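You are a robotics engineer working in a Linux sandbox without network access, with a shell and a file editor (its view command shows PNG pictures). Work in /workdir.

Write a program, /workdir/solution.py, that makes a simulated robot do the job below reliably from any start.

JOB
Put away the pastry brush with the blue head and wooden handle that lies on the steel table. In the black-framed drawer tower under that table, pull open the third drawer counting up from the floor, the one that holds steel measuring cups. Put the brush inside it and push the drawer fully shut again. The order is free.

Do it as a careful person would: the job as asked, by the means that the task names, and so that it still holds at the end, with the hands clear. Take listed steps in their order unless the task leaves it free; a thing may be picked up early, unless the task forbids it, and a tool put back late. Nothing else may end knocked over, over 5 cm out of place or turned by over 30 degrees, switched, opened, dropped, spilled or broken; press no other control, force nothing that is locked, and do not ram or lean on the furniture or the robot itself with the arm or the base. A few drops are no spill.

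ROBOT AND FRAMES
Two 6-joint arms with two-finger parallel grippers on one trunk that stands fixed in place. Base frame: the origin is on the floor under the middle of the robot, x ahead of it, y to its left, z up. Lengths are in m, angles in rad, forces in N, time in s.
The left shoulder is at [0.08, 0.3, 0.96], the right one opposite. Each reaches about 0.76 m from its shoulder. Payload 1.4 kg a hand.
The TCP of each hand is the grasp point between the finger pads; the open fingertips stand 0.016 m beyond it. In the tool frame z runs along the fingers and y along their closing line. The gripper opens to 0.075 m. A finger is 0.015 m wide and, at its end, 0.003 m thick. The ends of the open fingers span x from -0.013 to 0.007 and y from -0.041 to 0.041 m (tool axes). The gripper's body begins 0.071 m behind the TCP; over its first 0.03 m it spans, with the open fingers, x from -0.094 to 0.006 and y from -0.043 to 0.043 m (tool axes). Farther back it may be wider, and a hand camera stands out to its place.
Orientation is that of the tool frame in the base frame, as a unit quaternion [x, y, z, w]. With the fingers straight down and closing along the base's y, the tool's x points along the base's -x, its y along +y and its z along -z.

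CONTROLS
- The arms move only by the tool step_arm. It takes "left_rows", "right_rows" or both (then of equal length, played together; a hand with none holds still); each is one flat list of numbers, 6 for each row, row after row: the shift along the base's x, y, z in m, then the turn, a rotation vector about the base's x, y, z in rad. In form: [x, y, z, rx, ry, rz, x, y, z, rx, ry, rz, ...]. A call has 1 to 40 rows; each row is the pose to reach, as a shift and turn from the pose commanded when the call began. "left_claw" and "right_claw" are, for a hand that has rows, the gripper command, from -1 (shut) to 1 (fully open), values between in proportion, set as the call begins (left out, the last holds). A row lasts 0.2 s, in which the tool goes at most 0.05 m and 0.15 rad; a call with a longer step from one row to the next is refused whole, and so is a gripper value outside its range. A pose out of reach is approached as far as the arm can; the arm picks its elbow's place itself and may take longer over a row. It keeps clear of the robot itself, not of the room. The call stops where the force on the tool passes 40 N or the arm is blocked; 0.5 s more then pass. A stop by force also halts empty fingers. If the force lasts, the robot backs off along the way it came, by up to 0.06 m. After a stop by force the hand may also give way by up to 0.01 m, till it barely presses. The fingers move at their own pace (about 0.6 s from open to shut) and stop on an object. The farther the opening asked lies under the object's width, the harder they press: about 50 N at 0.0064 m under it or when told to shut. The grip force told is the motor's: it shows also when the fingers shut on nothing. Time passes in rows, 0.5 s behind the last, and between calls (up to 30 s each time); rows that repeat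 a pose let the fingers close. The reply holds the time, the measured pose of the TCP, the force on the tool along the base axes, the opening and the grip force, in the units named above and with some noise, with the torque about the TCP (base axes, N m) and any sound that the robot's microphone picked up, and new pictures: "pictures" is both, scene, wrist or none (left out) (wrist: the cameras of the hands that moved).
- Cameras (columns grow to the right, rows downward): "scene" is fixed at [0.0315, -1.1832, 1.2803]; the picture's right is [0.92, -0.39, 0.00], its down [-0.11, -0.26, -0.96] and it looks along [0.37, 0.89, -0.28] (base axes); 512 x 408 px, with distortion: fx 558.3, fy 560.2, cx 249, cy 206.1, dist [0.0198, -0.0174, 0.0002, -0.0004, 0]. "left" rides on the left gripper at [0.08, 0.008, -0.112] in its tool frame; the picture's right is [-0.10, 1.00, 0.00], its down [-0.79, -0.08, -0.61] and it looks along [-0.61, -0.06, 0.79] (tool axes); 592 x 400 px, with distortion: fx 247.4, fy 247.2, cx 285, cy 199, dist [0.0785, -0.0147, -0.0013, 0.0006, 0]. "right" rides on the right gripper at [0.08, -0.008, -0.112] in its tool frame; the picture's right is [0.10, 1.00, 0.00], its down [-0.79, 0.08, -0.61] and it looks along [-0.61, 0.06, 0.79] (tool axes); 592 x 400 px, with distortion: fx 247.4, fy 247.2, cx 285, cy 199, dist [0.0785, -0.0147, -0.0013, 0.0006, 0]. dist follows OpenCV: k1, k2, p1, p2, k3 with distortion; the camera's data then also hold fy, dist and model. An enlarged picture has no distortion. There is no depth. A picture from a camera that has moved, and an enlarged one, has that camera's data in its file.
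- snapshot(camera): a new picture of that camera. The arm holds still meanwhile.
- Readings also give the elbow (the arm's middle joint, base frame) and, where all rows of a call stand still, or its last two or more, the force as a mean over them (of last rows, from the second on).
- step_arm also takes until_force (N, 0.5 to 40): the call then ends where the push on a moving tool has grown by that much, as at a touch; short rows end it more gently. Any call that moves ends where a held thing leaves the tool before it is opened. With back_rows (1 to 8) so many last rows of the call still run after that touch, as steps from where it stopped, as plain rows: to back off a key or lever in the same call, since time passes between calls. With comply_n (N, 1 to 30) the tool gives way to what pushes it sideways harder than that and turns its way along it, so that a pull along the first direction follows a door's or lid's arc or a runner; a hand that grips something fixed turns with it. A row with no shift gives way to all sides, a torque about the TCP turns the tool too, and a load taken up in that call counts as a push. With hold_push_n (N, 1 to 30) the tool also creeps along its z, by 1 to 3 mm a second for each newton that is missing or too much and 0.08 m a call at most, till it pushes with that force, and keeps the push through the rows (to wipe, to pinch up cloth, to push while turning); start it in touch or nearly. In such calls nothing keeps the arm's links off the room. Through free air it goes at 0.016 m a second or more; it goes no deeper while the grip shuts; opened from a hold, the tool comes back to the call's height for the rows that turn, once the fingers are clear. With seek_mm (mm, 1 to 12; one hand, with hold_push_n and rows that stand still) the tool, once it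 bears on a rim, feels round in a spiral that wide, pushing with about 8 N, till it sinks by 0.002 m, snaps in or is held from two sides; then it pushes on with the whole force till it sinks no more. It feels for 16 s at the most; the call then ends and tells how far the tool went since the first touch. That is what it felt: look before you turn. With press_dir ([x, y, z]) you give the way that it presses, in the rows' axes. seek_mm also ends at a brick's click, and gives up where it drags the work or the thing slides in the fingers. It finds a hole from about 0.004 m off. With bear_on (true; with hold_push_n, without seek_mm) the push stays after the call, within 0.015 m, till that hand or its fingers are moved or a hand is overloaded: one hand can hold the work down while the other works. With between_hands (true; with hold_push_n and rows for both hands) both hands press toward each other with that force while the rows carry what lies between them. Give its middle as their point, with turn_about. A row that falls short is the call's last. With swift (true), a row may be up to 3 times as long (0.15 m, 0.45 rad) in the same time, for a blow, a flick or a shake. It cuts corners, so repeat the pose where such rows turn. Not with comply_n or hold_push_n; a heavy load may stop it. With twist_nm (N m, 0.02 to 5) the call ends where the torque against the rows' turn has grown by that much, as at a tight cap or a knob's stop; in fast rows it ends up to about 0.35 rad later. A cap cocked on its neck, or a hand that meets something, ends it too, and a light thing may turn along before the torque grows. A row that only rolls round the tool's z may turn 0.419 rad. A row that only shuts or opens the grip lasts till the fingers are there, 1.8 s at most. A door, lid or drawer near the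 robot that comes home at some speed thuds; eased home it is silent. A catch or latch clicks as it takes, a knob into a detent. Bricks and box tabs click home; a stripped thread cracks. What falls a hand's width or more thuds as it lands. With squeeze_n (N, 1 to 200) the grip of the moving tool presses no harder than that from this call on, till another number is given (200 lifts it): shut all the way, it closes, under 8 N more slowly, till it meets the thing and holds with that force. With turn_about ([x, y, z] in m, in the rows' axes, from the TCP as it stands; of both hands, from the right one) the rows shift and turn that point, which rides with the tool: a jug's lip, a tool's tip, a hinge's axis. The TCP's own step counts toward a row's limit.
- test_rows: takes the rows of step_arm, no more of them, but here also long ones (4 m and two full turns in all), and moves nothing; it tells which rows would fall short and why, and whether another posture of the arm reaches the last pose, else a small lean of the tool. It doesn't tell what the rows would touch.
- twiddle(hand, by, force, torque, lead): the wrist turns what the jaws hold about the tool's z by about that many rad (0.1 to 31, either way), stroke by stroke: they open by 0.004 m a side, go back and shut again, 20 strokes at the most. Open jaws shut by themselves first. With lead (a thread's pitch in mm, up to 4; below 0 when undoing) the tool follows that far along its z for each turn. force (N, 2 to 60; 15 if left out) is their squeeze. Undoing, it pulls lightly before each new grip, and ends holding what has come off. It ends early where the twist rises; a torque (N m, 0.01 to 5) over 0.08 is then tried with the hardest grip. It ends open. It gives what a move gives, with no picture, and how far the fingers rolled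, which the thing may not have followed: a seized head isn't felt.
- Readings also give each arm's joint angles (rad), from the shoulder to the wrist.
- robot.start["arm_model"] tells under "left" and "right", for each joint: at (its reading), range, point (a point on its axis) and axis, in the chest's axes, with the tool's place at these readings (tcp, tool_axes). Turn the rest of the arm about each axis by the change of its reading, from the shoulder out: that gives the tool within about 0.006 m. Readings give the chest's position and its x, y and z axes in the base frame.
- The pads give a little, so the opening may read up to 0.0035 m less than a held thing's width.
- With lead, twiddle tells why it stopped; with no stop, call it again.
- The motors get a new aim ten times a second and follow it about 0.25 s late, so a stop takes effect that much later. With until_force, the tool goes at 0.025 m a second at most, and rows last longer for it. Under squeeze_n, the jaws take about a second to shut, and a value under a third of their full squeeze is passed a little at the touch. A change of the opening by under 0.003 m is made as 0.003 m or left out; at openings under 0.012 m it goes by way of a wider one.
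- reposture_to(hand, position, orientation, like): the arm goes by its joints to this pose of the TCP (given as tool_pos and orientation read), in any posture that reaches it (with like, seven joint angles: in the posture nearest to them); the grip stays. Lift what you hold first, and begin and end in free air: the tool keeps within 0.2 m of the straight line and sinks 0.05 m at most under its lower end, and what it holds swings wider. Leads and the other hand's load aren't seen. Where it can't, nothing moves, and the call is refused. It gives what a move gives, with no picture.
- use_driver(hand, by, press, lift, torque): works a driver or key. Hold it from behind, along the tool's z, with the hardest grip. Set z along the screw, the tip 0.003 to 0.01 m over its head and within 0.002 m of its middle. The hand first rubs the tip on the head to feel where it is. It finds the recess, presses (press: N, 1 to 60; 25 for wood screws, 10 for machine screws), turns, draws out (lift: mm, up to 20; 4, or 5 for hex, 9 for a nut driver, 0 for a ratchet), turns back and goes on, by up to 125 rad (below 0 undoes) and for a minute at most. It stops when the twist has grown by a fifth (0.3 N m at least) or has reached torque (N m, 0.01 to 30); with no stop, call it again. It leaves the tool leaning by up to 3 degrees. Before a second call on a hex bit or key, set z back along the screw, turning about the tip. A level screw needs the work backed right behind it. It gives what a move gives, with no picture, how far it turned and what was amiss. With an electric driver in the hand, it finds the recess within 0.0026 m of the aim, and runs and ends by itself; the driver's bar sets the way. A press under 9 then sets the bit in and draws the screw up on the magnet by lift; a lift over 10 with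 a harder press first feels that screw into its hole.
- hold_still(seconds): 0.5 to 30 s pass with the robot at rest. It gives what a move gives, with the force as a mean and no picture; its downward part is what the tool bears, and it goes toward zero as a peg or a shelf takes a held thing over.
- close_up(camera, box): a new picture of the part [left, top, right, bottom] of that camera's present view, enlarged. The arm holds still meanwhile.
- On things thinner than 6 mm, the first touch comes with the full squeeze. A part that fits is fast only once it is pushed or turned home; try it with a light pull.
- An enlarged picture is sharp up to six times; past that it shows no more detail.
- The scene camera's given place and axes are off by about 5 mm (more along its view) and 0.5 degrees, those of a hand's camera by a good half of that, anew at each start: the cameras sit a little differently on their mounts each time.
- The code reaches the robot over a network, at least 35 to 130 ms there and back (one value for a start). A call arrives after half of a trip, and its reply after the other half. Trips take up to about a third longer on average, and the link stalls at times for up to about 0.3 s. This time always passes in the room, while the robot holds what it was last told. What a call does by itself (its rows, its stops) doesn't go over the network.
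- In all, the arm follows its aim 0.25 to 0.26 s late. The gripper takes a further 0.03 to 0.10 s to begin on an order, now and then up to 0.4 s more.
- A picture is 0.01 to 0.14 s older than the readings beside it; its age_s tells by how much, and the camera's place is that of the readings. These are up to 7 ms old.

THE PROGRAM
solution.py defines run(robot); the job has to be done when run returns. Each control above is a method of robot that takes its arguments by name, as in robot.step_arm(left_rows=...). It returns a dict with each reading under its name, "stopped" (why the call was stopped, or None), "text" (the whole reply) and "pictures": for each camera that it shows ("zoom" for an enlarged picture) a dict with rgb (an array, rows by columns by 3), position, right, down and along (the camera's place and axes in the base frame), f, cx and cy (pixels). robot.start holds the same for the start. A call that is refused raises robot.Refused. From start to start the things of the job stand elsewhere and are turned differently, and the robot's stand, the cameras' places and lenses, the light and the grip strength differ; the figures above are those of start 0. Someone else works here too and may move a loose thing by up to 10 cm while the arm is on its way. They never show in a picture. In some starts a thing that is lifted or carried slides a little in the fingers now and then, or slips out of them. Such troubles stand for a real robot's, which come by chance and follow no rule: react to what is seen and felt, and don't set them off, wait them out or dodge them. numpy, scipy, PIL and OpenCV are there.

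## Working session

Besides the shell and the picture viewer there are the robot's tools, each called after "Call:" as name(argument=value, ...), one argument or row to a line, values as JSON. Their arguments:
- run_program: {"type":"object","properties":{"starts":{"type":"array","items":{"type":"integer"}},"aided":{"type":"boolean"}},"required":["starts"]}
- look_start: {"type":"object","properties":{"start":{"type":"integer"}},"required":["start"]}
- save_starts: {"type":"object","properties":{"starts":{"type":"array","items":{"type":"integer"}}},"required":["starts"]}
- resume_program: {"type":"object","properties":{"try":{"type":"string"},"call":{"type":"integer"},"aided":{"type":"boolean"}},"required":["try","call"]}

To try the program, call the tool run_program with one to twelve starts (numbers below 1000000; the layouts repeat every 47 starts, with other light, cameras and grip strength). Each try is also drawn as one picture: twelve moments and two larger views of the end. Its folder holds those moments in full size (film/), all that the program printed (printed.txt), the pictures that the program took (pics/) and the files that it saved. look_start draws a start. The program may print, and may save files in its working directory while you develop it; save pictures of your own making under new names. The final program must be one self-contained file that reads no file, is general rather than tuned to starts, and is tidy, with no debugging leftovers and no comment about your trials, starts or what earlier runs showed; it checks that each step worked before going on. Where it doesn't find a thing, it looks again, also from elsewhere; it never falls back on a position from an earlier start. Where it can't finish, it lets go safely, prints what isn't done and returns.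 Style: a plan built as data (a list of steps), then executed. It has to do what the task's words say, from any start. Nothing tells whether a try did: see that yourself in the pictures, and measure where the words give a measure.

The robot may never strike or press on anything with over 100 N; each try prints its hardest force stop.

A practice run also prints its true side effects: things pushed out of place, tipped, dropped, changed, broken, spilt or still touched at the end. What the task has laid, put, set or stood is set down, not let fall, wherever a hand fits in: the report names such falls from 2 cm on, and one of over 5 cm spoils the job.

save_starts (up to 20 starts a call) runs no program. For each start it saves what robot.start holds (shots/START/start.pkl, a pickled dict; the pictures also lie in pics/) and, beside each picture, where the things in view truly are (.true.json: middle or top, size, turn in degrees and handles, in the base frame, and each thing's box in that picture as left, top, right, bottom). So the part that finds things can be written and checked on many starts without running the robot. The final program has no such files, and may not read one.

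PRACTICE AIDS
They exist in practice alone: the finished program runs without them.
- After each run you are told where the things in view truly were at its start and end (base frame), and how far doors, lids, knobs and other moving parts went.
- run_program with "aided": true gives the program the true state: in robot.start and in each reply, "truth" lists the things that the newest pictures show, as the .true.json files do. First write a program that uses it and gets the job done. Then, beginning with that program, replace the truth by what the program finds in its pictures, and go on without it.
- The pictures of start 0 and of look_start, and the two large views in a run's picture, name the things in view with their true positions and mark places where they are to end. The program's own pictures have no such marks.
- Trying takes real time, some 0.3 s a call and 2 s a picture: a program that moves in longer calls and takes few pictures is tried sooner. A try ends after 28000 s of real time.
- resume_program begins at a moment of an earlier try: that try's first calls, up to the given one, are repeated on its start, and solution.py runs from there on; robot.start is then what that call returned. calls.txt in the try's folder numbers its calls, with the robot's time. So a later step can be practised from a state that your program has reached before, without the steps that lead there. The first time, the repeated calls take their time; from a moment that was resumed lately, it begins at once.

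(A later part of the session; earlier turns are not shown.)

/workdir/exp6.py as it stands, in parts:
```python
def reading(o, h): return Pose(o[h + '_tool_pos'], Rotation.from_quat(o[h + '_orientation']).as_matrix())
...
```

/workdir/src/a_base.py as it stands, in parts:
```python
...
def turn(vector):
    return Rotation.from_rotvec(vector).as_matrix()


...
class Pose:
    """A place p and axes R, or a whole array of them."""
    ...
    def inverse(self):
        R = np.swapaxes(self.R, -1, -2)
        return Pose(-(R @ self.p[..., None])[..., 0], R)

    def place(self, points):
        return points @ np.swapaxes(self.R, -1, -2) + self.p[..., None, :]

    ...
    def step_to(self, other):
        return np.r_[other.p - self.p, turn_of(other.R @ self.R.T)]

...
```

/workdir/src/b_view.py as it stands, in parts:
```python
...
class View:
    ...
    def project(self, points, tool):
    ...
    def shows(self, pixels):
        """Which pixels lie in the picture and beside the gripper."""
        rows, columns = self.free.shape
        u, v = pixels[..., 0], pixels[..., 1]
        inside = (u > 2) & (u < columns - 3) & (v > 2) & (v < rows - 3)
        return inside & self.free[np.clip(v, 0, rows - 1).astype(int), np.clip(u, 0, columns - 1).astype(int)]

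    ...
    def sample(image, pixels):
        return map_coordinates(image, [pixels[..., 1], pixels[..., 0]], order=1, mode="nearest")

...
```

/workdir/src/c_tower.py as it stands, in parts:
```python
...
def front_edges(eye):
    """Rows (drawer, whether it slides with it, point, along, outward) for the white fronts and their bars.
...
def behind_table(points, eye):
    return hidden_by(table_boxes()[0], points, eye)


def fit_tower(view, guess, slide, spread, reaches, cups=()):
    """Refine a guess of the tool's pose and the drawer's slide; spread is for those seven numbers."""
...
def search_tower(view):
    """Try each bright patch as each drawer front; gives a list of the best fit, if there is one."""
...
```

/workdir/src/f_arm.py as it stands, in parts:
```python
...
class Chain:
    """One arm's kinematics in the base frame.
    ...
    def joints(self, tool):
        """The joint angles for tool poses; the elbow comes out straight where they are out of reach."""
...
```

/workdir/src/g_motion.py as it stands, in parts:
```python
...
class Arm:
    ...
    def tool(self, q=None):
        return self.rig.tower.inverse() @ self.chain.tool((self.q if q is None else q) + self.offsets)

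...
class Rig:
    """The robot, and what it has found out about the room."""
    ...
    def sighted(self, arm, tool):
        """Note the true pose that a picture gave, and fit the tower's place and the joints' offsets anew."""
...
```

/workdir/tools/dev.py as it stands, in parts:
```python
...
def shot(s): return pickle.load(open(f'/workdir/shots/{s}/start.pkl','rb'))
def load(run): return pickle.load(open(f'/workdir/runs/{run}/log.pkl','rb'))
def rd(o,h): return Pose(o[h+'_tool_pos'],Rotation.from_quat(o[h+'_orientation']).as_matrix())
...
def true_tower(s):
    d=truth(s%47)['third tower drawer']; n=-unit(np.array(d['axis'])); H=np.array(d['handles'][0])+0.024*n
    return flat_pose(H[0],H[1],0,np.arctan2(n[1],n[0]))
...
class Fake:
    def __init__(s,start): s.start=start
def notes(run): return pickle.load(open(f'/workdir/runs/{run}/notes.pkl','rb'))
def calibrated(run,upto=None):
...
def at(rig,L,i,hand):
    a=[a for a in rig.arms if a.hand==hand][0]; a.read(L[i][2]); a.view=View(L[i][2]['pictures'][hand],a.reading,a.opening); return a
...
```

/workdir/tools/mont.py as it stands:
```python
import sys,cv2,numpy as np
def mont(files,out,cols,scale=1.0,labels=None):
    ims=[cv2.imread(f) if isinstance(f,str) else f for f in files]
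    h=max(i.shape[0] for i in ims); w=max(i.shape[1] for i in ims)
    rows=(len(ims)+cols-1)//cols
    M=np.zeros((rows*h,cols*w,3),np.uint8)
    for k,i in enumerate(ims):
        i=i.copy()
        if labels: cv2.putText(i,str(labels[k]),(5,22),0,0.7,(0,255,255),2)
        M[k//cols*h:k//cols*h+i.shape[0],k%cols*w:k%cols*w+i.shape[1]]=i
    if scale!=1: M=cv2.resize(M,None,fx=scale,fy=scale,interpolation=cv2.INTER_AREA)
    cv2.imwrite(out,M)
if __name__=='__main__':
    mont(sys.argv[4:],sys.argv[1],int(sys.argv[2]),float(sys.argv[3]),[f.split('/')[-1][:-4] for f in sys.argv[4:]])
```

View /workdir/view/a.png

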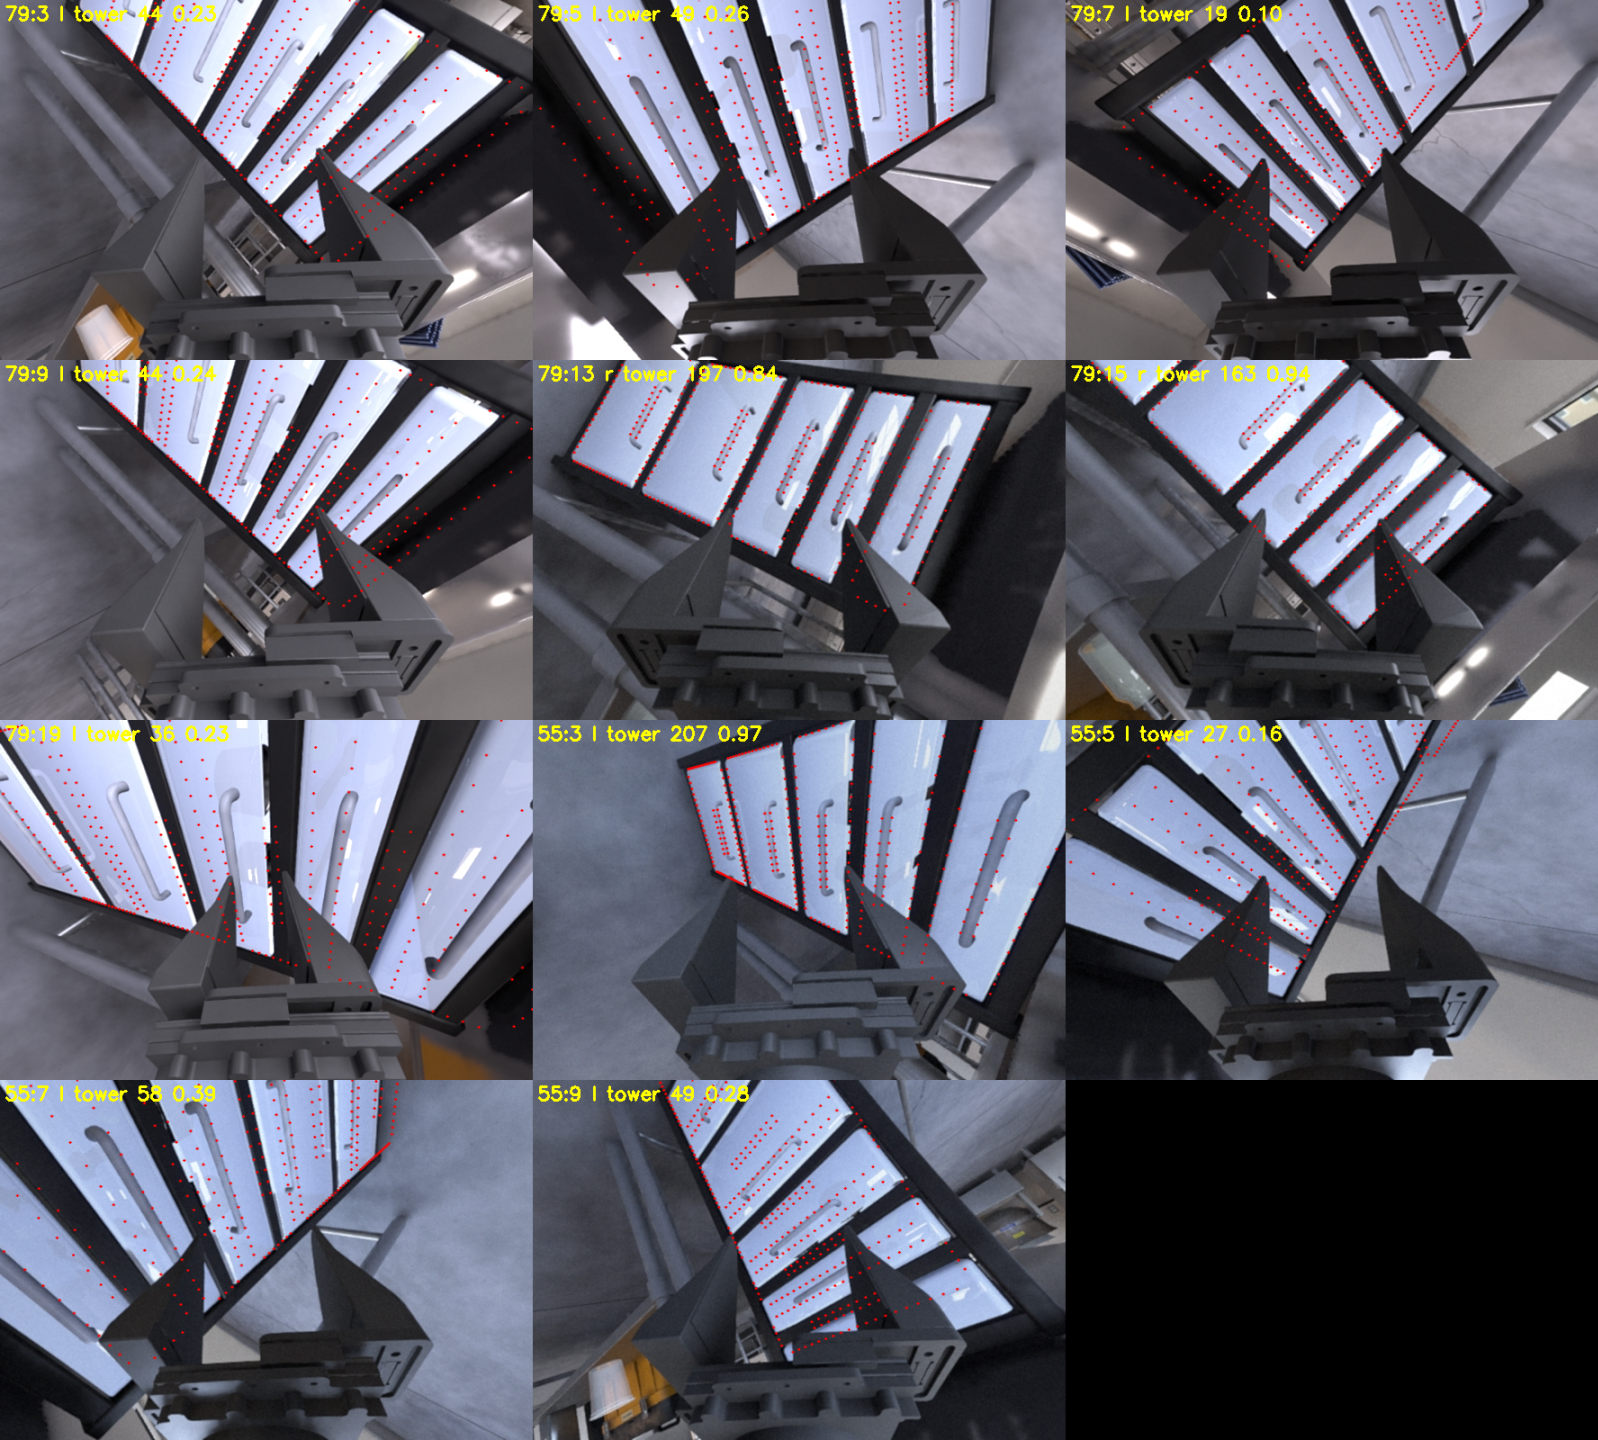

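```bash
cd /workdir/tools; cat > t_wide.py <<'EOF'
from dev import *
def rough(view, guess, chance, n=1500, keep=6):
    eye = (guess @ view.mount).p
    rows = front_edges(eye); rows = rows[(rows[:,2] > -0.01) & ~behind_table(rows[:,2:5], eye)][::2]
    steps = chance.normal(size=(n, 6)) * np.repeat([0.015, 0.08], 3)
    tools = Pose(guess.p + steps[:, :3], turn(steps[:, 3:]) @ guess.R).inverse()
    inside, outside = (view.project(tools.place(rows[:, 2:5] + d * rows[:, 8:]), Pose(np.zeros(3))) for d in (-0.012, 0.012))
    c = np.clip((view.sample(view.grey, inside) - view.sample(view.grey, outside)) / np.percentile(view.grey, 97), -0.4, 0.4)
    score = (c * view.shows(inside) * view.shows(outside)).sum(1)
    return tools[np.argsort(-score)[:keep]].inverse(), np.sort(-score)[:keep]
for run in sys.argv[1:]:
    L=load(run); rig=Rig(Fake(L[0][2])); print(run)
    for a in rig.arms:
        f=search_tower(a.view); print(' home',a.hand,[(x.count,round(x.share,2)) for x in f])
        if f: rig.sighted(a,f[0].tool); print('   ',np.degrees(a.offsets), rig.tower.p, np.degrees(rig.tower.yaw))
    print('  true', true_tower(int(run.split('start')[1])).p, np.degrees(true_tower(int(run.split('start')[1])).yaw))
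    for n in notes(run):
        if n['tag']=='tower' and n['i']<24:
            a=at(rig,L,n['i'],n['hand']); t0=time.time()
            g,s=rough(a.view,Pose(*n['tool']),rig.chance); t1=time.time()
            fits=[fit_tower(a.view,g[k],0,[0.02]*3+[0.04]*3+[1e-4],(14,10,8,6,4,3,2)) for k in range(len(s))]
            f=max(fits,key=lambda f:f.share*min(f.count,60))
            print(n['i'],a.hand,[round(x.share,2) for x in fits],f.count,Pose(*n['tool']).step_to(f.tool)*np.repeat([1000,57.3],3),'now',a.tool().step_to(f.tool)*np.repeat([1000,57.3],3),'%.2f %.2f'%(t1-t0,time.time()-t1))
            if f.share>0.7: rig.sighted(a,f.tool); print('     q',np.degrees(a.q).round(),'off',np.degrees(a.offsets))
EOF
python t_wide.py 020_start79 020_start55
```

```text
020_start79
 home left [(np.int64(195), np.float64(1.0))]
    [-0.02  -0.101  0.151 -0.262 -0.068 -0.028] [0.674 0.093 0.   ] 0.33596528213689014
 home right [(np.int64(216), np.float64(1.0))]
    [-0.206 -0.35   0.301 -0.61  -0.041  2.382] [0.675 0.091 0.   ] 0.9704854279568396
  true [0.673 0.086 0.   ] 0.0
3 left [np.float64(0.9), np.float64(0.9), np.float64(0.9), np.float64(0.9), np.float64(0.9), np.float64(0.9)] 162 [ -8.326 -11.434  11.669  -3.859  -4.41    0.202] now [ -8.326 -11.434  11.669  -3.859  -4.41    0.202] 0.10 0.21
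     q [-44.  52. 109. -12. -38.  15.] off [-0.105 -1.017  0.714 -2.054 -0.401 -2.135]
5 left [np.float64(0.87), np.float64(0.87), np.float64(0.87), np.float64(0.86), np.float64(0.87), np.float64(0.86)] 158 [-10.555  -1.652  26.148  -1.307  -6.535  -0.516] now [-6.142  6.546 14.61   0.284 -4.774 -0.649] 0.08 0.24
     q [-17.  56. 121. -44.   0. -89.] off [-0.094 -0.677 -0.201 -5.407  0.084  0.211]
7 left [np.float64(0.84), np.float64(0.83), np.float64(0.84), np.float64(0.84), np.float64(0.84), np.float64(0.84)] 157 [-9.3   -4.275 23.664 -3.06  -5.333 -0.496] now [-0.375  3.906  2.353 -0.065 -0.368 -0.405] 0.06 0.17
     q [-35.  46. 127. -36. -23. -82.] off [-0.083 -0.714 -0.204 -5.746  0.157  0.468]
9 left [np.float64(0.89), np.float64(0.89), np.float64(0.89), np.float64(0.9), np.float64(0.89), np.float64(0.89)] 156 [ -8.105 -12.664  19.562  -2.988  -5.303   0.454] now [ 0.576 -4.901  0.837  0.044 -0.03   0.723] 0.06 0.16
     q [-35.  47. 129. -39. -23.  38.] off [-0.091 -0.708 -0.259 -5.715  0.155  0.499]
13 right [np.float64(0.92), np.float64(0.92), np.float64(0.84), np.float64(0.92), np.float64(0.84), np.float64(0.84)] 215 [-5.499 -4.609  4.074  0.166 -0.658  0.61 ] now [17.717 -9.21   3.504 -0.263 -1.025  0.192] 0.06 0.19
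     q [ 20.  65. 118. -59. -23.  73.] off [-0.564 -0.494  0.189 -0.994 -0.061  2.434]
15 right [np.float64(0.93), np.float64(0.93), np.float64(0.96), np.float64(0.97), np.float64(0.97), np.float64(0.97)] 169 [-3.655  2.921 -0.522 -0.063 -0.4   -0.658] now [11.214  3.86  -0.801 -0.265 -0.259 -1.282] 0.09 0.25
     q [ 35.  66. 122. -67.   4.  60.] off [-0.666 -0.225 -0.635 -0.557  0.273  2.506]
19 left [np.float64(0.82), np.float64(0.81), np.float64(0.81), np.float64(0.81), np.float64(0.75), np.float64(0.27)] 131 [-10.626  -0.874  24.285  -2.207  -5.786  -0.26 ] now [-5.173  3.499 -1.114 -0.213 -0.312 -0.616] 0.09 0.16
     q [-29.  86.  82. -45. -26.  75.] off [-0.233 -0.836  0.39  -6.31   0.246  0.519]
22 left [np.float64(0.81), np.float64(0.81), np.float64(0.8), np.float64(0.81), np.float64(0.36), np.float64(0.61)] 130 [-10.554  -1.249  24.196  -2.163  -5.804  -0.194] now [-3.089  1.395 -0.357 -0.127 -0.2   -0.369] 0.06 0.16
     q [-29.  87.  82. -45. -25.  75.] off [-0.158 -0.655  0.08  -6.261  0.261  0.519]
020_start55
 home left [(np.int64(154), np.float64(0.99))]
    [ 0.196  0.098 -0.148  0.26   0.679  0.358] [0.665 0.031 0.   ] -2.181041600964993
 home right [(np.int64(194), np.float64(0.98))]
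    [-0.273 -0.168  0.15  -0.28  -0.098  2.862] [0.675 0.034 0.   ] 0.15761236877610413
  true [0.673 0.036 0.   ] 0.0
3 left [np.float64(0.97), np.float64(0.97), np.float64(0.97), np.float64(0.64), np.float64(0.97), np.float64(0.97)] 207 [ 19.271  25.076 -13.78    6.577   6.405  -0.324] now [ 19.271  25.076 -13.78    6.577   6.405  -0.324] 0.09 0.19
     q [-48.  54. 105. -11. -38.  48.] off [ 0.673  0.783 -0.513  1.384  0.96  -1.313]
5 left [np.float64(0.91), np.float64(0.91), np.float64(0.91), np.float64(0.91), np.float64(0.91), np.float64(0.91)] 146 [  4.291   3.693 -19.494   5.656   5.028  -0.719] now [  4.296   3.711 -19.5     5.657   5.031  -0.729] 0.09 0.22
     q [ -47.   54.  102.   -8.  -38. -101.] off [0.419 0.706 1.248 5.704 0.977 0.159]
7 left [np.float64(0.94), np.float64(0.94), np.float64(0.94), np.float64(0.93), np.float64(0.94), np.float64(0.94)] 145 [  2.743  -4.841 -20.762   4.324   5.738  -0.292] now [ 1.095 -2.994  0.394  0.174  0.725  0.102] 0.10 0.23
     q [ -32.   57.  112.  -35.  -19. -105.] off [0.486 0.369 1.756 6.1   1.215 0.028]
9 left [np.float64(0.96), np.float64(0.96), np.float64(0.96), np.float64(0.96), np.float64(0.96), np.float64(0.96)] 172 [  2.06   -0.699 -14.06    4.758   5.742   0.402] now [-0.619 -1.607 -0.343 -0.1    0.552  0.777] 0.10 0.25
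     q [-39.  49. 123. -35. -24.   9.] off [ 0.505  0.338  1.807  6.199  1.241 -0.103]
13 right [np.float64(0.96), np.float64(0.89), np.float64(0.89), np.float64(0.89), np.float64(0.89), np.float64(0.89)] 219 [-10.059 -24.501   3.553  -0.021   0.026   0.974] now [-41.85   -6.744   2.9    -0.644  -0.513   0.397] 0.08 0.22
     q [ 13.  64. 128. -67. -25.  72.] off [-0.412 -0.391  0.497 -0.41  -0.261  2.557]
15 right [np.float64(0.97), np.float64(0.97), np.float64(0.95), np.float64(0.95), np.float64(0.94), np.float64(0.98)] 173 [-3.977 -2.266  2.287 -0.223  0.134 -0.417] now [-40.229   5.771   1.824  -0.219   0.225  -0.889] 0.10 0.22
     q [ 31.  65. 133. -77.   3.  59.] off [-0.263 -0.45   0.534 -0.335 -0.091  2.638]
19 left [np.float64(0.84), np.float64(0.82), np.float64(0.82), np.float64(0.39), np.float64(0.82), np.float64(0.67)] 149 [ 15.796  20.898 -20.684   3.583   6.414  -0.036] now [ 2.33   9.029  2.21  -0.646  0.252  0.169] 0.09 0.23
     q [-31.  85.  86. -51. -18.  76.] off [ 0.716  0.16   1.888  6.469  1.102 -0.656]
22 left [np.float64(0.82), np.float64(0.83), np.float64(0.72), np.float64(0.82), np.float64(0.68), np.float64(0.83)] 146 [ 15.432  19.717 -20.491   3.569   6.428  -0.362] now [ 0.74   7.871  1.732 -0.485  0.156 -0.225] 0.09 0.23
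     q [-30.  85.  86. -51. -18.  76.] off [ 0.769  0.062  1.937  6.495  1.225 -0.786]
```

```bash
cd /workdir/tools; cat > t_dq.py <<'EOF'
from dev import *
import os
from t_wide import rough
out={}
for run in sorted(os.listdir('/workdir/runs')):
    if run[:3] not in ('014','015','019','020') or not os.path.exists(f'/workdir/runs/{run}/notes.pkl'): continue
    s=int(run.split('start')[1]); L=load(run); rig=Rig(Fake(L[0][2])); T=true_tower(s); rows=[]
    for a in rig.arms:
        for f in search_tower(a.view): rows.append((a.hand,0,a.q,a.chain.joints(T@f.tool)-a.q,a.reading.step_to(T@f.tool),(f.tool.p,f.tool.R)))
    for n in notes(run):
        if n['tag']=='tower':
            a=at(rig,L,n['i'],n['hand']); tool=Pose(*n['fit'])
            if n['share']<0.6:
                if n['slide']>0 or n['i']>20: continue
                g,_=rough(a.view,Pose(*n['tool']),rig.chance,keep=2)
                tool=max([fit_tower(a.view,g[k],0,[0.02]*3+[0.04]*3+[1e-4],(14,10,8,6,4,3,2)) for k in range(2)],key=lambda f:f.share).tool
            rows.append((a.hand,n['i'],a.q,a.chain.joints(T@tool)-a.q,a.reading.step_to(T@tool),(tool.p,tool.R)))
    out[run]=rows
pickle.dump(out,open('dq.pkl','wb'))
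for run in ['020_start79','020_start55','020_start66','020_start48','020_start75']:
    print(run)
    for r in sorted(out[run],key=lambda r:r[0]): print('  ',r[0][0],r[1],np.degrees(r[2]).round().astype(int),np.degrees(r[3]).round(1),(r[4]*np.repeat([1000,57.3],3)).round(1))
EOF
sed -i 's/^for run in sys.argv\[1:\]:/for run in sys.argv[1:] if __name__=="__main__" else []:/' t_wide.py; python t_dq.py
```

```text
020_start79
   l 0 [ 0 27 92 61  0  0] [-1.  -6.1  8.7 -9.6 -0.2 -0.6] [ 0.7 -5.6 -2.9  0.1 -7.1 -0.3]
   l 3 [-44  52 109 -12 -38  15] [-2.4 -2.9  5.6 -7.9 -1.4 -2. ] [-10.3 -12.5  11.9  -4.4  -4.7  -0.3]
   l 5 [-17  56 121 -44   0 -89] [ -0.8  -2.9   7.4 -11.3  -0.1   0.4] [-11.5  -3.7  27.3  -1.7  -6.6  -1.1]
   l 7 [-35  46 127 -36 -23 -82] [ -1.6  -3.2   6.9 -10.2  -0.6  -0.2] [-11.2  -5.4  24.7  -3.6  -5.5  -1. ]
   l 9 [-35  47 129 -39 -23  38] [-3.1 -2.5  4.8 -7.9 -2.5 -2. ] [ -9.2 -14.3  20.   -3.5  -5.5  -0. ]
   l 19 [-29  86  82 -45 -26  75] [ -1.2  -3.1   9.6 -13.3  -0.2   0.2] [-15.6  -3.3  24.8  -3.1  -6.   -1.1]
   r 0 [ 0 27 93 60  0  0] [ 1.4 -2.4  2.9 -2.  -0.   5.3] [-4.3 12.4  1.5  0.1 -1.5 -3.8]
   r 13 [ 20  65 118 -59 -23  73] [ 0.7 -1.2  3.3 -3.7  1.6  3.5] [-6.2  0.3  9.1  1.8  0.4 -2.4]
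   r 15 [ 35  66 122 -67   4  60] [ 1.8 -0.6  2.3 -2.8  3.1  3.9] [-7.4  3.7  7.6  2.3 -0.2 -2.8]
020_start55
   l 0 [ 0 27 93 60  0  0] [-0.2  6.8 -9.4 10.4  1.1 -2.2] [-2.1 -5.9  3.5 -0.9  7.8  2.1]
   l 3 [-48  54 105 -11 -38  48] [ 4.7  3.2 -5.8  8.9  3.   3.6] [ 17.8  28.4 -16.6   5.2   6.8   0.7]
   l 5 [ -47   54  102   -8  -38 -101] [ 4.   3.6 -5.1  7.7  2.7  3.7] [ 11.2  28.9 -27.3   5.4   6.6   0. ]
   l 7 [ -32   57  112  -35  -19 -105] [ 3.1  3.1 -7.2 12.   2.3  1.7] [  9.1  19.4 -28.9   3.7   7.6   0.3]
   l 9 [-39  49 123 -35 -24   9] [ 3.9  3.  -6.4 11.4  2.8  1.6] [  7.6  23.6 -22.1   4.3   7.6   1. ]
   l 19 [-31  85  86 -51 -18  76] [ 4.1  2.6 -7.3 12.7  4.1  1.1] [ 15.2  26.5 -30.2   2.7   7.9   0.1]
   r 0 [ 0 27 93 60  0  0] [ 1.5 -0.7  0.8 -0.7 -0.2  5.1] [-0.9 13.4  0.4  0.2 -0.6 -3.6]
   r 13 [ 13  64 128 -67 -25  72] [-0.1 -1.2  1.1 -0.   0.   2.7] [-0.7 -0.7  6.9  1.8  1.5 -1.5]
   r 15 [ 31  65 133 -77   3  59] [ 0.5 -1.3  1.   0.5  0.7  3.1] [-1.6  2.3  6.4  2.   1.1 -1.7]
020_start66
   l 0 [ 0 27 93 60 -1  0] [-1.5  2.6 -3.5  1.9 -1.5  2.4] [ 7.5 -2.9 -0.9  1.5  1.  -3.9]
   l 3 [-45  51 110 -12 -38  11] [ 0.1  0.9 -3.2  3.2 -1.5  4.3] [ 8.9  0.1  6.2  4.6  0.4 -2. ]
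   l 5 [-17  55 123 -46   1 -92] [ 0.2  0.7 -1.4  2.1 -0.8  4.5] [ 0.1  4.4 -9.4  4.1  0.3 -2.2]
   l 15 [-26  88  93 -66 -14  75] [-0.8  0.2 -2.4  3.4 -1.8  3.6] [ 5.2 -5.5  1.2  4.4  0.1 -0.7]
   l 30 [-36  47 106   8 -15 -45] [ 0.8  2.3 -4.   2.4 -1.3  5.3] [13.1  6.6 -3.1  3.5  0.1 -3.6]
   l 49 [-32  55 108 -18 -14 -31] [ 0.4  1.7 -3.8  2.6 -1.4  4.3] [12.2  4.7 -2.8  3.9 -0.5 -2.2]
   l 64 [-35  48 104  10 -15 -44] [ 1.2  2.5 -4.5  2.7 -1.2  5.3] [14.8  8.3 -3.2  3.5  0.2 -3.3]
   l 88 [-21  91  93 -73 -18  78] [-1.6  0.2 -2.7  3.8 -2.9  3.2] [ 4.2 -9.7  0.4  4.5  0.9 -0.1]
   r 0 [ 0 27 93 60  0  0] [ 1.4  2.5 -2.7  3.   0.7  4.8] [-1.4  9.8 -2.3 -0.8  2.7 -3.4]
   r 9 [ 19  64 121 -62 -24  73] [-0.   0.4 -3.7  6.5  1.5  2.9] [11.3  0.7 -8.1 -0.1  4.5 -2.7]
   r 11 [ 35  65 125 -71   3  59] [-0.8  0.  -3.4  6.7  0.6  2.4] [10.9 -1.6 -9.1 -0.4  3.6 -2.6]
020_start48
   l 0 [ 0 27 93 60 -1  0] [-2.3  0.5 -0.2 -0.6 -1.8  0.2] [ 3.1 -8.2 -2.1  1.8 -0.4 -2.5]
   l 3 [-47  54 104  -9 -37  43] [-0.5  0.7 -0.9 -0.1 -1.8  2.7] [ 2.7 -1.6  3.2  2.9 -1.  -1.4]
   l 5 [ -47   54  101   -6  -38 -106] [-0.1 -0.3  1.3 -1.8 -1.6  4.2] [-1.1  5.8 -0.1  3.4 -1.  -2. ]
   l 15 [-30  86  85 -49 -16  72] [-0.   0.1  0.4 -0.8 -0.9  2.6] [-0.3  3.4  1.7  2.5 -0.9 -0.5]
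   l 30 [-30  46 109   1   0 -35] [-0.4  1.8 -2.3 -0.  -2.2  2.6] [10.  -0.  -5.5  2.4 -2.  -1.9]
   l 65 [-25  35 115   7   8 -17] [-1.2  0.9 -0.2 -1.6 -2.9  2. ] [ 4.9 -1.  -5.3  2.6 -2.6 -1.9]
   l 90 [-15  91  94 -73 -13 -98] [-1.5  0.4 -0.2 -0.5 -3.9  2.5] [-1.7 -2.6 -2.2  3.6 -0.7  1.2]
   r 0 [ 0 27 93 60  1  0] [ 1.3  1.1 -1.6  1.5 -1.1 -0.3] [ 1.  10.5  0.5  1.1  1.   1.6]
   r 9 [ 51  57  97  -7  38 -45] [-0.5  1.3 -2.2  2.7 -0.9 -2.6] [ 3.6 -1.1 -5.3 -2.9  1.9  1.8]
   r 11 [ 51  57  94  -5  38 104] [-1.1  0.1 -0.7  1.4 -1.  -4.3] [ 3.5 -7.7 -3.8 -3.3  1.4  2.3]
   r 50 [41 61 86  7 13 28] [-1.3  2.6 -5.   3.5 -0.8 -3.3] [12.4 -4.4 -4.3 -1.6  1.   1.9]
020_start75
   l 0 [ 0 27 93 60  0  0] [-1.   2.4 -3.1  3.3  0.2  0.1] [-0.2 -6.2  0.1 -0.2  2.6 -1.1]
   l 3 [-49  47 121 -17 -40  10] [ 1.5  1.6 -2.2  2.8  0.3  3. ] [ 6.1  9.7 -5.7  3.6  2.1 -0.7]
   l 5 [-19  53 133 -55   0 -90] [ 0.5  0.2 -2.7  5.7  0.6  2.1] [ 2.   1.9 -9.7  2.1  2.6 -1.4]
   l 15 [-40  84  88 -48 -34  65] [ 2.3  1.2 -0.4  0.4  2.6  3.8] [  7.   15.6 -10.3   2.9   1.8  -1.7]
   l 30 [-41  40 120   0 -16 -43] [ 1.3  2.5 -2.8  2.6  0.1  3.2] [ 5.1  9.3 -8.8  2.7  1.9 -1.6]
   l 63 [-22  24 135  -4   8 -14] [ 0.4  2.6 -2.2  2.  -0.4  1.9] [ 1.6  4.5 -8.9  1.8  1.6 -1.2]
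   l 84 [-27  88 103 -79 -30  77] [ 0.9  1.  -3.1  4.6  0.5  2.1] [  7.1   3.5 -11.1   2.9   2.6  -0.3]
   r 0 [ 0 27 93 60  0  0] [ 1.3 -2.   1.5 -0.9  0.1  3.2] [-2.   9.6  5.2 -0.1 -1.4 -2. ]
   r 9 [ 60  56 101  -8  38 -17] [ 0.6 -1.4  2.  -0.6  0.5  2.3] [-7.1 -1.8  3.5  1.5 -0.3 -1.2]
   r 11 [ 44  59 110 -33  19 106] [ 0.9 -1.5  3.1 -2.3  0.5  1.3] [-9.3 -0.1  6.7  1.3 -0.5 -0.3]
   r 49 [52 64 81 13 25 45] [ 0.3 -1.6  4.  -3.8  0.2  1. ] [-4.9 -1.8  0.3  1.4 -1.  -0.6]
```

```bash
cd /workdir/tools; cat > t_dq2.py <<'EOF'
from dev import *
from scipy.optimize import least_squares
D=pickle.load(open('dq.pkl','rb')); O=[];R=[];H=[]
for run,rows in D.items():
    s=int(run.split('start')[1]); T=true_tower(s); st=load(run)[0][2]
    for h in ('left','right'):
        ch=Chain(st,h); rr=[r for r in rows if r[0]==h]
        if len(rr)<3: continue
        def res(o): return np.array([ch.tool(r[2]+o).step_to(T@Pose(*r[5]))*np.repeat([1000,57.3],3) for r in rr])
        w=np.array([np.repeat([1/10,1/0.7],3) if r[1]==0 else np.repeat([1/4,1/0.5],3) for r in rr])
        o=least_squares(lambda o:np.r_[(res(o)*w).ravel(),o/0.2],np.zeros(6)).x; e=res(o); O.append(np.degrees(o))
        home=(ch.tool(rr[0][2]+o).p-ch.tool(rr[0][2]).p)*1000
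        near=np.array([r[1]>0 for r in rr]); R.append(e[near]); 
        if not near[0]: H.append(np.r_[e[0]*([1,1,1,1,1,1] if h=='right' else [1,-1,1,-1,1,-1])])
        print(run[4:],h[0],len(rr),np.degrees(o).round(1),'sum %.1f'%np.degrees(o[1:4].sum()),'home tip',home.round(0),'home res',e[0].round(1),'rms',np.sqrt((e[near]**2).mean(0)).round(1))
O=np.array(O); print(O.mean(0),O.std(0)); print(np.corrcoef(O.T).round(2)); print(np.sqrt((np.vstack(R)**2).mean(0))); print(np.mean(H,0),np.std(H,0))
pickle.dump(O,open('off.pkl','wb'))
EOF
python t_dq2.py | cut -c1-175
```

```text
start52 l 8 [-0.3 -0.4  2.5 -4.7 -0.9 -2.6] sum -2.6 home tip [  7.  -1. -10.] home res [-1.9 -6.9  6.6 -0.9 -0.   0.8] rms [2.  3.9 1.4 0.4 0.5 0.8]
start52 r 6 [ 1.4 -2.3  4.4 -6.3  2.1  1.7] sum -4.1 home tip [ 5.  4. -7.] home res [-5.9  6.2  8.3  0.8 -0.4 -1. ] rms [3.6 2.8 1.3 0.7 0.2 0.3]
start54 l 8 [-0.7  1.  -1.  -0.2 -2.5 -1.5] sum -0.2 home tip [ 5.  2. -2.] home res [ -3.  -11.4   1.   -0.2   0.1   0.2] rms [2.9 2.9 2.7 0.2 0.3 0.4]
start54 r 3 [ 0.7 -0.9  2.2 -2.2  1.9  1.4] sum -0.9 home tip [-2. -1. -5.] home res [ 0.1 10.3  7.6  0.6 -0.5 -0.8] rms [2.6 4.2 1.3 0.4 0.2 0.3]
start72 l 3 [-0.1  1.  -2.2  4.4 -1.7 -4.8] sum 3.2 home tip [-8.  0.  6.] home res [11.  -7.1  0.6  0.3 -0.2  0.1] rms [1.2 2.6 1.  0.  0.2 0.3]
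start72 r 11 [ 1.2 -0.4  0.9 -0.7  1.9  1.3] sum -0.2 home tip [-1.  2. -2.] home res [-3.1  3.6  6.7  1.2 -0.5 -1. ] rms [2.  2.2 2.5 0.4 0.2 0.2]
start82 l 8 [-0.6 -0.1  1.5 -3.1 -0.6  4.5] sum -1.6 home tip [ 5.  2. -7.] home res [-2.6 -5.4  3.3 -0.2  0.2  0.4] rms [2.8 3.1 1.8 0.5 0.2 0.5]
start82 r 3 [ 0.1 -0.2  0.3 -0.9  1.5 -0.9] sum -0.7 home tip [ 2. -5. -1.] home res [ 3.5 19.8  0.6  0.1 -0.2 -0.8] rms [0.2 2.1 0.8 0.2 0.1 0.4]
start119 l 3 [ 0.1  2.  -3.7  4.7 -1.6 -4.5] sum 3.0 home tip [-2.  1.  6.] home res [ 7.3 -4.6 -4.1  0.3 -0.3  0.1] rms [1.4 4.3 2.1 0.1 0.2 0.3]
start119 r 12 [ 1.2 -0.6  1.3 -0.9  1.8  1.7] sum -0.2 home tip [-3.  3. -2.] home res [-1.7  3.9  9.9  1.1 -0.4 -1.2] rms [2.4 2.1 1.3 0.4 0.3 0.4]
start50 l 3 [ 1.   1.1 -2.3  3.3  0.7  3.4] sum 2.1 home tip [-3.  6.  5.] home res [  5.  -21.1  -2.6   0.7  -0.1   0.6] rms [1.1 3.2 1.9 0.1 0.1 0.5]
start50 r 9 [ 0.4  0.6 -0.3 -0.6  1.2 -1.6] sum -0.3 home tip [ 3. -2. -3.] home res [-6.4  7.7  3.7  0.3  0.  -0.7] rms [2.7 2.5 1.7 0.3 0.4 0.4]
start67 l 8 [-1.1  0.3 -0.  -0.7 -3.4  0.6] sum -0.4 home tip [ 3.  4. -2.] home res [ 3.9 -5.   0.7 -0.3  0.2  0.4] rms [5.  2.5 2.3 0.3 0.3 0.7]
start74 l 4 [ 0.1 -0.2  1.3 -1.9  0.9  0.3] sum -0.9 home tip [ 1. -1. -5.] home res [-3.1 -6.4  4.8  0.1 -0.3  0.6] rms [1.  2.9 0.2 0.1 0.4 0.2]
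start74 r 11 [ 0.9 -1.2  2.5 -4.9  1.  -0.2] sum -3.7 home tip [ 9.  2. -5.] home res [-10.    5.1   7.4   0.5  -0.1  -1. ] rms [6.2 3.2 1.1 0.5 0.4 0.3]
start77 l 12 [ 1.   1.6 -2.   1.3 -0.2 -1.2] sum 0.9 home tip [ 3.  6. -1.] home res [ 0.  -9.5 -3.8  0.1  0.1  0.5] rms [3.2 4.3 3.8 0.3 0.3 0.5]
start77 r 3 [ 0.3  0.8 -0.7  0.6  1.5 -0.5] sum 0.7 home tip [ 0. -3. -1.] home res [-3.3 10.8 -0.6  0.6 -0.5 -0.8] rms [1.1 1.8 0.4 0.4 0.1 0.1]
start81 l 6 [-1.3 -0.4  2.3 -6.2 -2.4  2.6] sum -4.3 home tip [ 15.   1. -10.] home res [ -9.3 -10.1   5.3  -0.5  -1.    1.4] rms [4.7 4.5 3.3 0.5 0.6 0.6]
start81 r 12 [-0.8  1.5 -1.8  2.5  0.6 -0. ] sum 2.2 home tip [-3. -7. -0.] home res [ 1.  13.2 -0.2  0.5 -0.4 -0.8] rms [4.3 4.2 1.9 0.8 0.3 0.5]
start166 l 3 [ 0.1  1.1 -1.9  3.7 -1.6 -4.7] sum 2.9 home tip [-6.  1.  4.] home res [ 9.2 -7.3  1.7  0.  -0.4 -0.1] rms [0.9 1.5 1.4 0.1 0.3 0.1]
start166 r 9 [ 0.2  1.  -1.  -0.3  1.2  0.8] sum -0.4 home tip [ 6. -2. -2.] home res [-0.9  8.9  0.4  0.2 -0.1 -0.9] rms [2.1 2.4 2.9 0.3 0.3 0.3]
start58 l 8 [ 0.3  0.4  0.3 -1.3 -1.   2.9] sum -0.6 home tip [ 3.  7. -4.] home res [-6.5 -8.4  1.4  0.2  0.4  0.8] rms [2.1 2.6 3.2 0.3 0.2 0.4]
start58 r 3 [-0.3 -0.  -1.4  4.4  1.8  0.2] sum 2.9 home tip [-11.  -7.   9.] home res [11.9 13.1 -6.5 -0.5 -0.6 -0.3] rms [1.9 2.6 2.1 0.1 0.3 0.2]
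start59 l 8 [ 0.8  1.6 -3.1  5.4  1.2  1.3] sum 3.8 home tip [-8.  2.  6.] home res [ 4.  -3.1 -4.3  0.5 -0.1 -0.1] rms [5.1 7.6 4.7 0.4 0.5 0.7]
start59 r 5 [-2.3  2.9 -4.8  6.9  0.  -4.4] sum 5.0 home tip [ -7. -17.   7.] home res [ 4.6  3.1 -9.2 -0.3 -0.6  0.3] rms [2.9 1.4 5.  0.2 0.6 0.3]
start68 l 7 [ 2.5  0.5  0.4 -0.2  4.6  0.1] sum 0.7 home tip [-2.  2. -4.] home res [ 0.8 -7.7  3.5  0.2  0.1  0.9] rms [3.  3.8 2.  0.2 0.5 0.5]
start68 r 4 [-0.5  1.7 -3.5  5.5  1.1 -0.5] sum 3.8 home tip [-7. -6.  7.] home res [ 2.6 14.1 -2.5 -0.3 -0.  -0.9] rms [2.8 2.9 0.9 0.4 0.1 0.4]
start69 l 8 [ 1.   3.1 -5.4  5.4 -0.5 -0. ] sum 3.0 home tip [2. 8. 6.] home res [  3.3 -15.2  -9.4   0.5   0.1   0.4] rms [3.7 5.5 3.8 0.3 0.3 0.2]
start69 r 3 [-0.8  0.5 -1.   3.3 -1.5 -0.9] sum 2.8 home tip [-9. -1.  4.] home res [-0.6 12.6  2.   0.6 -0.3 -0.7] rms [1.7 4.1 2.4 0.3 0.1 0.5]
start73 l 3 [ 1.4  0.7 -3.8  7.3  1.3 -0.3] sum 4.2 home tip [-11.   4.  16.] home res [ 11.3 -14.  -13.7   0.4  -0.3  -0.1] rms [2.1 3.2 1.9 0.1 0.3 0.3]
start73 r 8 [ 0.5  1.2 -1.5  1.1  2.7  0.3] sum 0.8 home tip [ 2. -5. -0.] home res [-0.8 10.  -3.   0.6  0.  -0.9] rms [2.9 3.7 2.9 0.3 0.4 0.4]
start78 l 7 [ 0.7 -0.9  3.2 -3.3  1.6 -1.6] sum -1.0 home tip [-3. -2. -8.] home res [-1.1 -2.8 13.4 -0.4 -0.1  1.1] rms [2.8 4.1 2.8 0.2 0.5 0.4]
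start78 r 4 [-1.3  1.  -1.3  0.9 -0.4  2.1] sum 0.6 home tip [ 2. -5. -0.] home res [ 4.7 12.3 -3.3 -0.6 -0.2 -0.4] rms [3.6 3.4 1.1 0.1 0.3 0.3]
start98 l 7 [-1.6 -1.9  5.  -8.  -1.8 -2.8] sum -4.9 home tip [  9.  -7. -12.] home res [-4.2  2.6 12.5 -0.2 -0.2  0.9] rms [5.9 6.3 4.1 0.4 0.5 0.2]
start98 r 4 [-0.3 -1.4  3.2 -3.9 -0.3  2.5] sum -2.1 home tip [ 1.  1. -6.] home res [-0.5  7.   8.7  0.2 -0.3 -0.4] rms [1.5 1.6 0.8 0.1 0.1 0.1]
start127 l 7 [ 1.4  0.4 -0.2  1.1  0.6 -1.8] sum 1.3 home tip [-4.  5. -1.] home res [ 2.6 -4.9 -0.6  0.2  0.1  0.6] rms [4.6 4.  3.8 0.6 0.4 0.6]
start127 r 4 [-1.7  2.2 -3.   3.5 -1.9 -2.9] sum 2.7 home tip [-2. -7.  1.] home res [ 1.3 13.  -3.6 -0.4 -0.1 -0.5] rms [3.1 0.5 2.9 0.5 0.3 0.5]
start48 l 7 [-0.5  0.8 -0.6 -0.6 -2.1  2.8] sum -0.4 home tip [ 5.  5. -2.] home res [ -1.8 -13.4   0.3  -0.3  -0.    0.7] rms [2.5 3.4 1.3 0.4 0.3 0.5]
start48 r 4 [-1.   1.3 -2.4  2.3 -1.  -3.3] sum 1.2 home tip [ 1. -6.  3.] home res [-0.5 16.1 -2.5  0.1 -0.2 -0.7] rms [5.  2.6 2.2 0.2 0.2 0.4]
start49 l 4 [ 0.   1.4 -4.   5.7 -1.2  2.1] sum 3.1 home tip [-4.  5. 11.] home res [  5.3 -12.  -17.6   0.5  -0.3   0.1] rms [3.5 6.3 4.1 0.1 0.3 0.2]
start49 r 7 [-0.1  0.1  1.5 -3.5  0.   0.1] sum -1.9 home tip [ 6. -1. -8.] home res [-3.8  4.8  3.4  0.4 -0.  -0.8] rms [1.7 1.5 2.  0.3 0.3 0.5]
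start53 l 5 [ 2.3  2.4 -3.3  4.6  1.1  1.7] sum 3.8 home tip [-5. 11.  2.] home res [  4.5 -17.9  -2.7   1.1   0.5   0.7] rms [3.  2.4 2.2 0.6 0.1 0.7]
start53 r 3 [-0.6 -0.7  1.6 -0.3 -1.7 -3. ] sum 0.6 home tip [-6. -1. -2.] home res [ 1.7  7.9  6.1  0.1 -0.4 -1. ] rms [0.9 1.5 0.5 0.2 0.1 0.5]
start55 l 6 [ 3.5  3.3 -6.6 10.9  2.5  1.7] sum 7.6 home tip [-15.  14.  15.] home res [ 12.6 -19.7 -11.3   1.9   0.3   0.1] rms [4.  4.1 2.8 0.6 0.5 0.5]
start55 r 3 [-0.1 -1.   1.  -0.2  0.   3. ] sum -0.2 home tip [-3.  2.  2.] home res [ 2.4 11.5 -1.3  0.2 -0.4 -0.5] rms [0.6 1.5 0.3 0.3 0.1 0.1]
start66 l 8 [-0.1  1.2 -3.1  2.8 -1.5  4.1] sum 0.9 home tip [3. 7. 6.] home res [ 4.1 -9.5 -7.1  0.   0.   0.3] rms [5.5 5.6 3.3 0.1 0.3 0.3]
start66 r 3 [-0.4  0.7 -3.5  5.8  0.9  2.7] sum 3.1 home tip [-7. -3. 13.] home res [  5.5  12.9 -15.1   0.2  -0.3  -0.3] rms [1.4 2.1 1.6 0.3 0.2 0.1]
start75 l 7 [ 0.9  1.6 -2.4  3.2  0.4  2.4] sum 2.4 home tip [-3.  6.  2.] home res [  2.6 -12.4  -2.    0.3   0.2   0.4] rms [2.9 4.2 3.3 0.4 0.4 0.5]
start75 r 4 [ 0.5 -1.5  3.  -2.3  0.2  1.5] sum -0.8 home tip [-5.  3. -4.] home res [ 2.5  6.2  9.1  0.2 -0.5 -1. ] rms [1.4 1.7 1.3 0.2 0.2 0.4]
start79 l 6 [ -1.5  -2.8   6.9 -10.6  -0.7  -0.4] sum -6.5 home tip [ 10.  -8. -15.] home res [-9.6  2.  11.9 -0.5 -0.6  0.7] rms [3.3 6.  1.  0.2 0.3 0.5]
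start79 r 3 [ 0.4 -1.   2.7 -3.   1.1  3.5] sum -1.3 home tip [-1.  2. -6.] home res [-3.5 10.6  7.3  1.2 -0.2 -0.7] rms [2.5 3.6 1.9 0.4 0.3 0.4]
[ 0.132  0.451 -0.467  0.587  0.142  0.177] [1.096 1.324 2.797 4.2   1.59  2.351]
[[ 1.    0.14 -0.18  0.25  0.67  0.26]
 [ 0.14  1.   -0.95  0.85 -0.04 -0.16]
 [-0.18 -0.95  1.   -0.96 -0.    0.11]
 [ 0.25  0.85 -0.96  1.    0.1  -0.12]
 [ 0.67 -0.04 -0.    0.1   1.    0.22]
 [ 0.26 -0.16  0.11 -0.12  0.22  1.  ]]
[3.439 3.743 2.603 0.391 0.346 0.45 ]
[ 0.878  9.336  0.422  0.073 -0.174 -0.595] [5.246 5.059 6.907 0.566 0.281 0.37 ]
```

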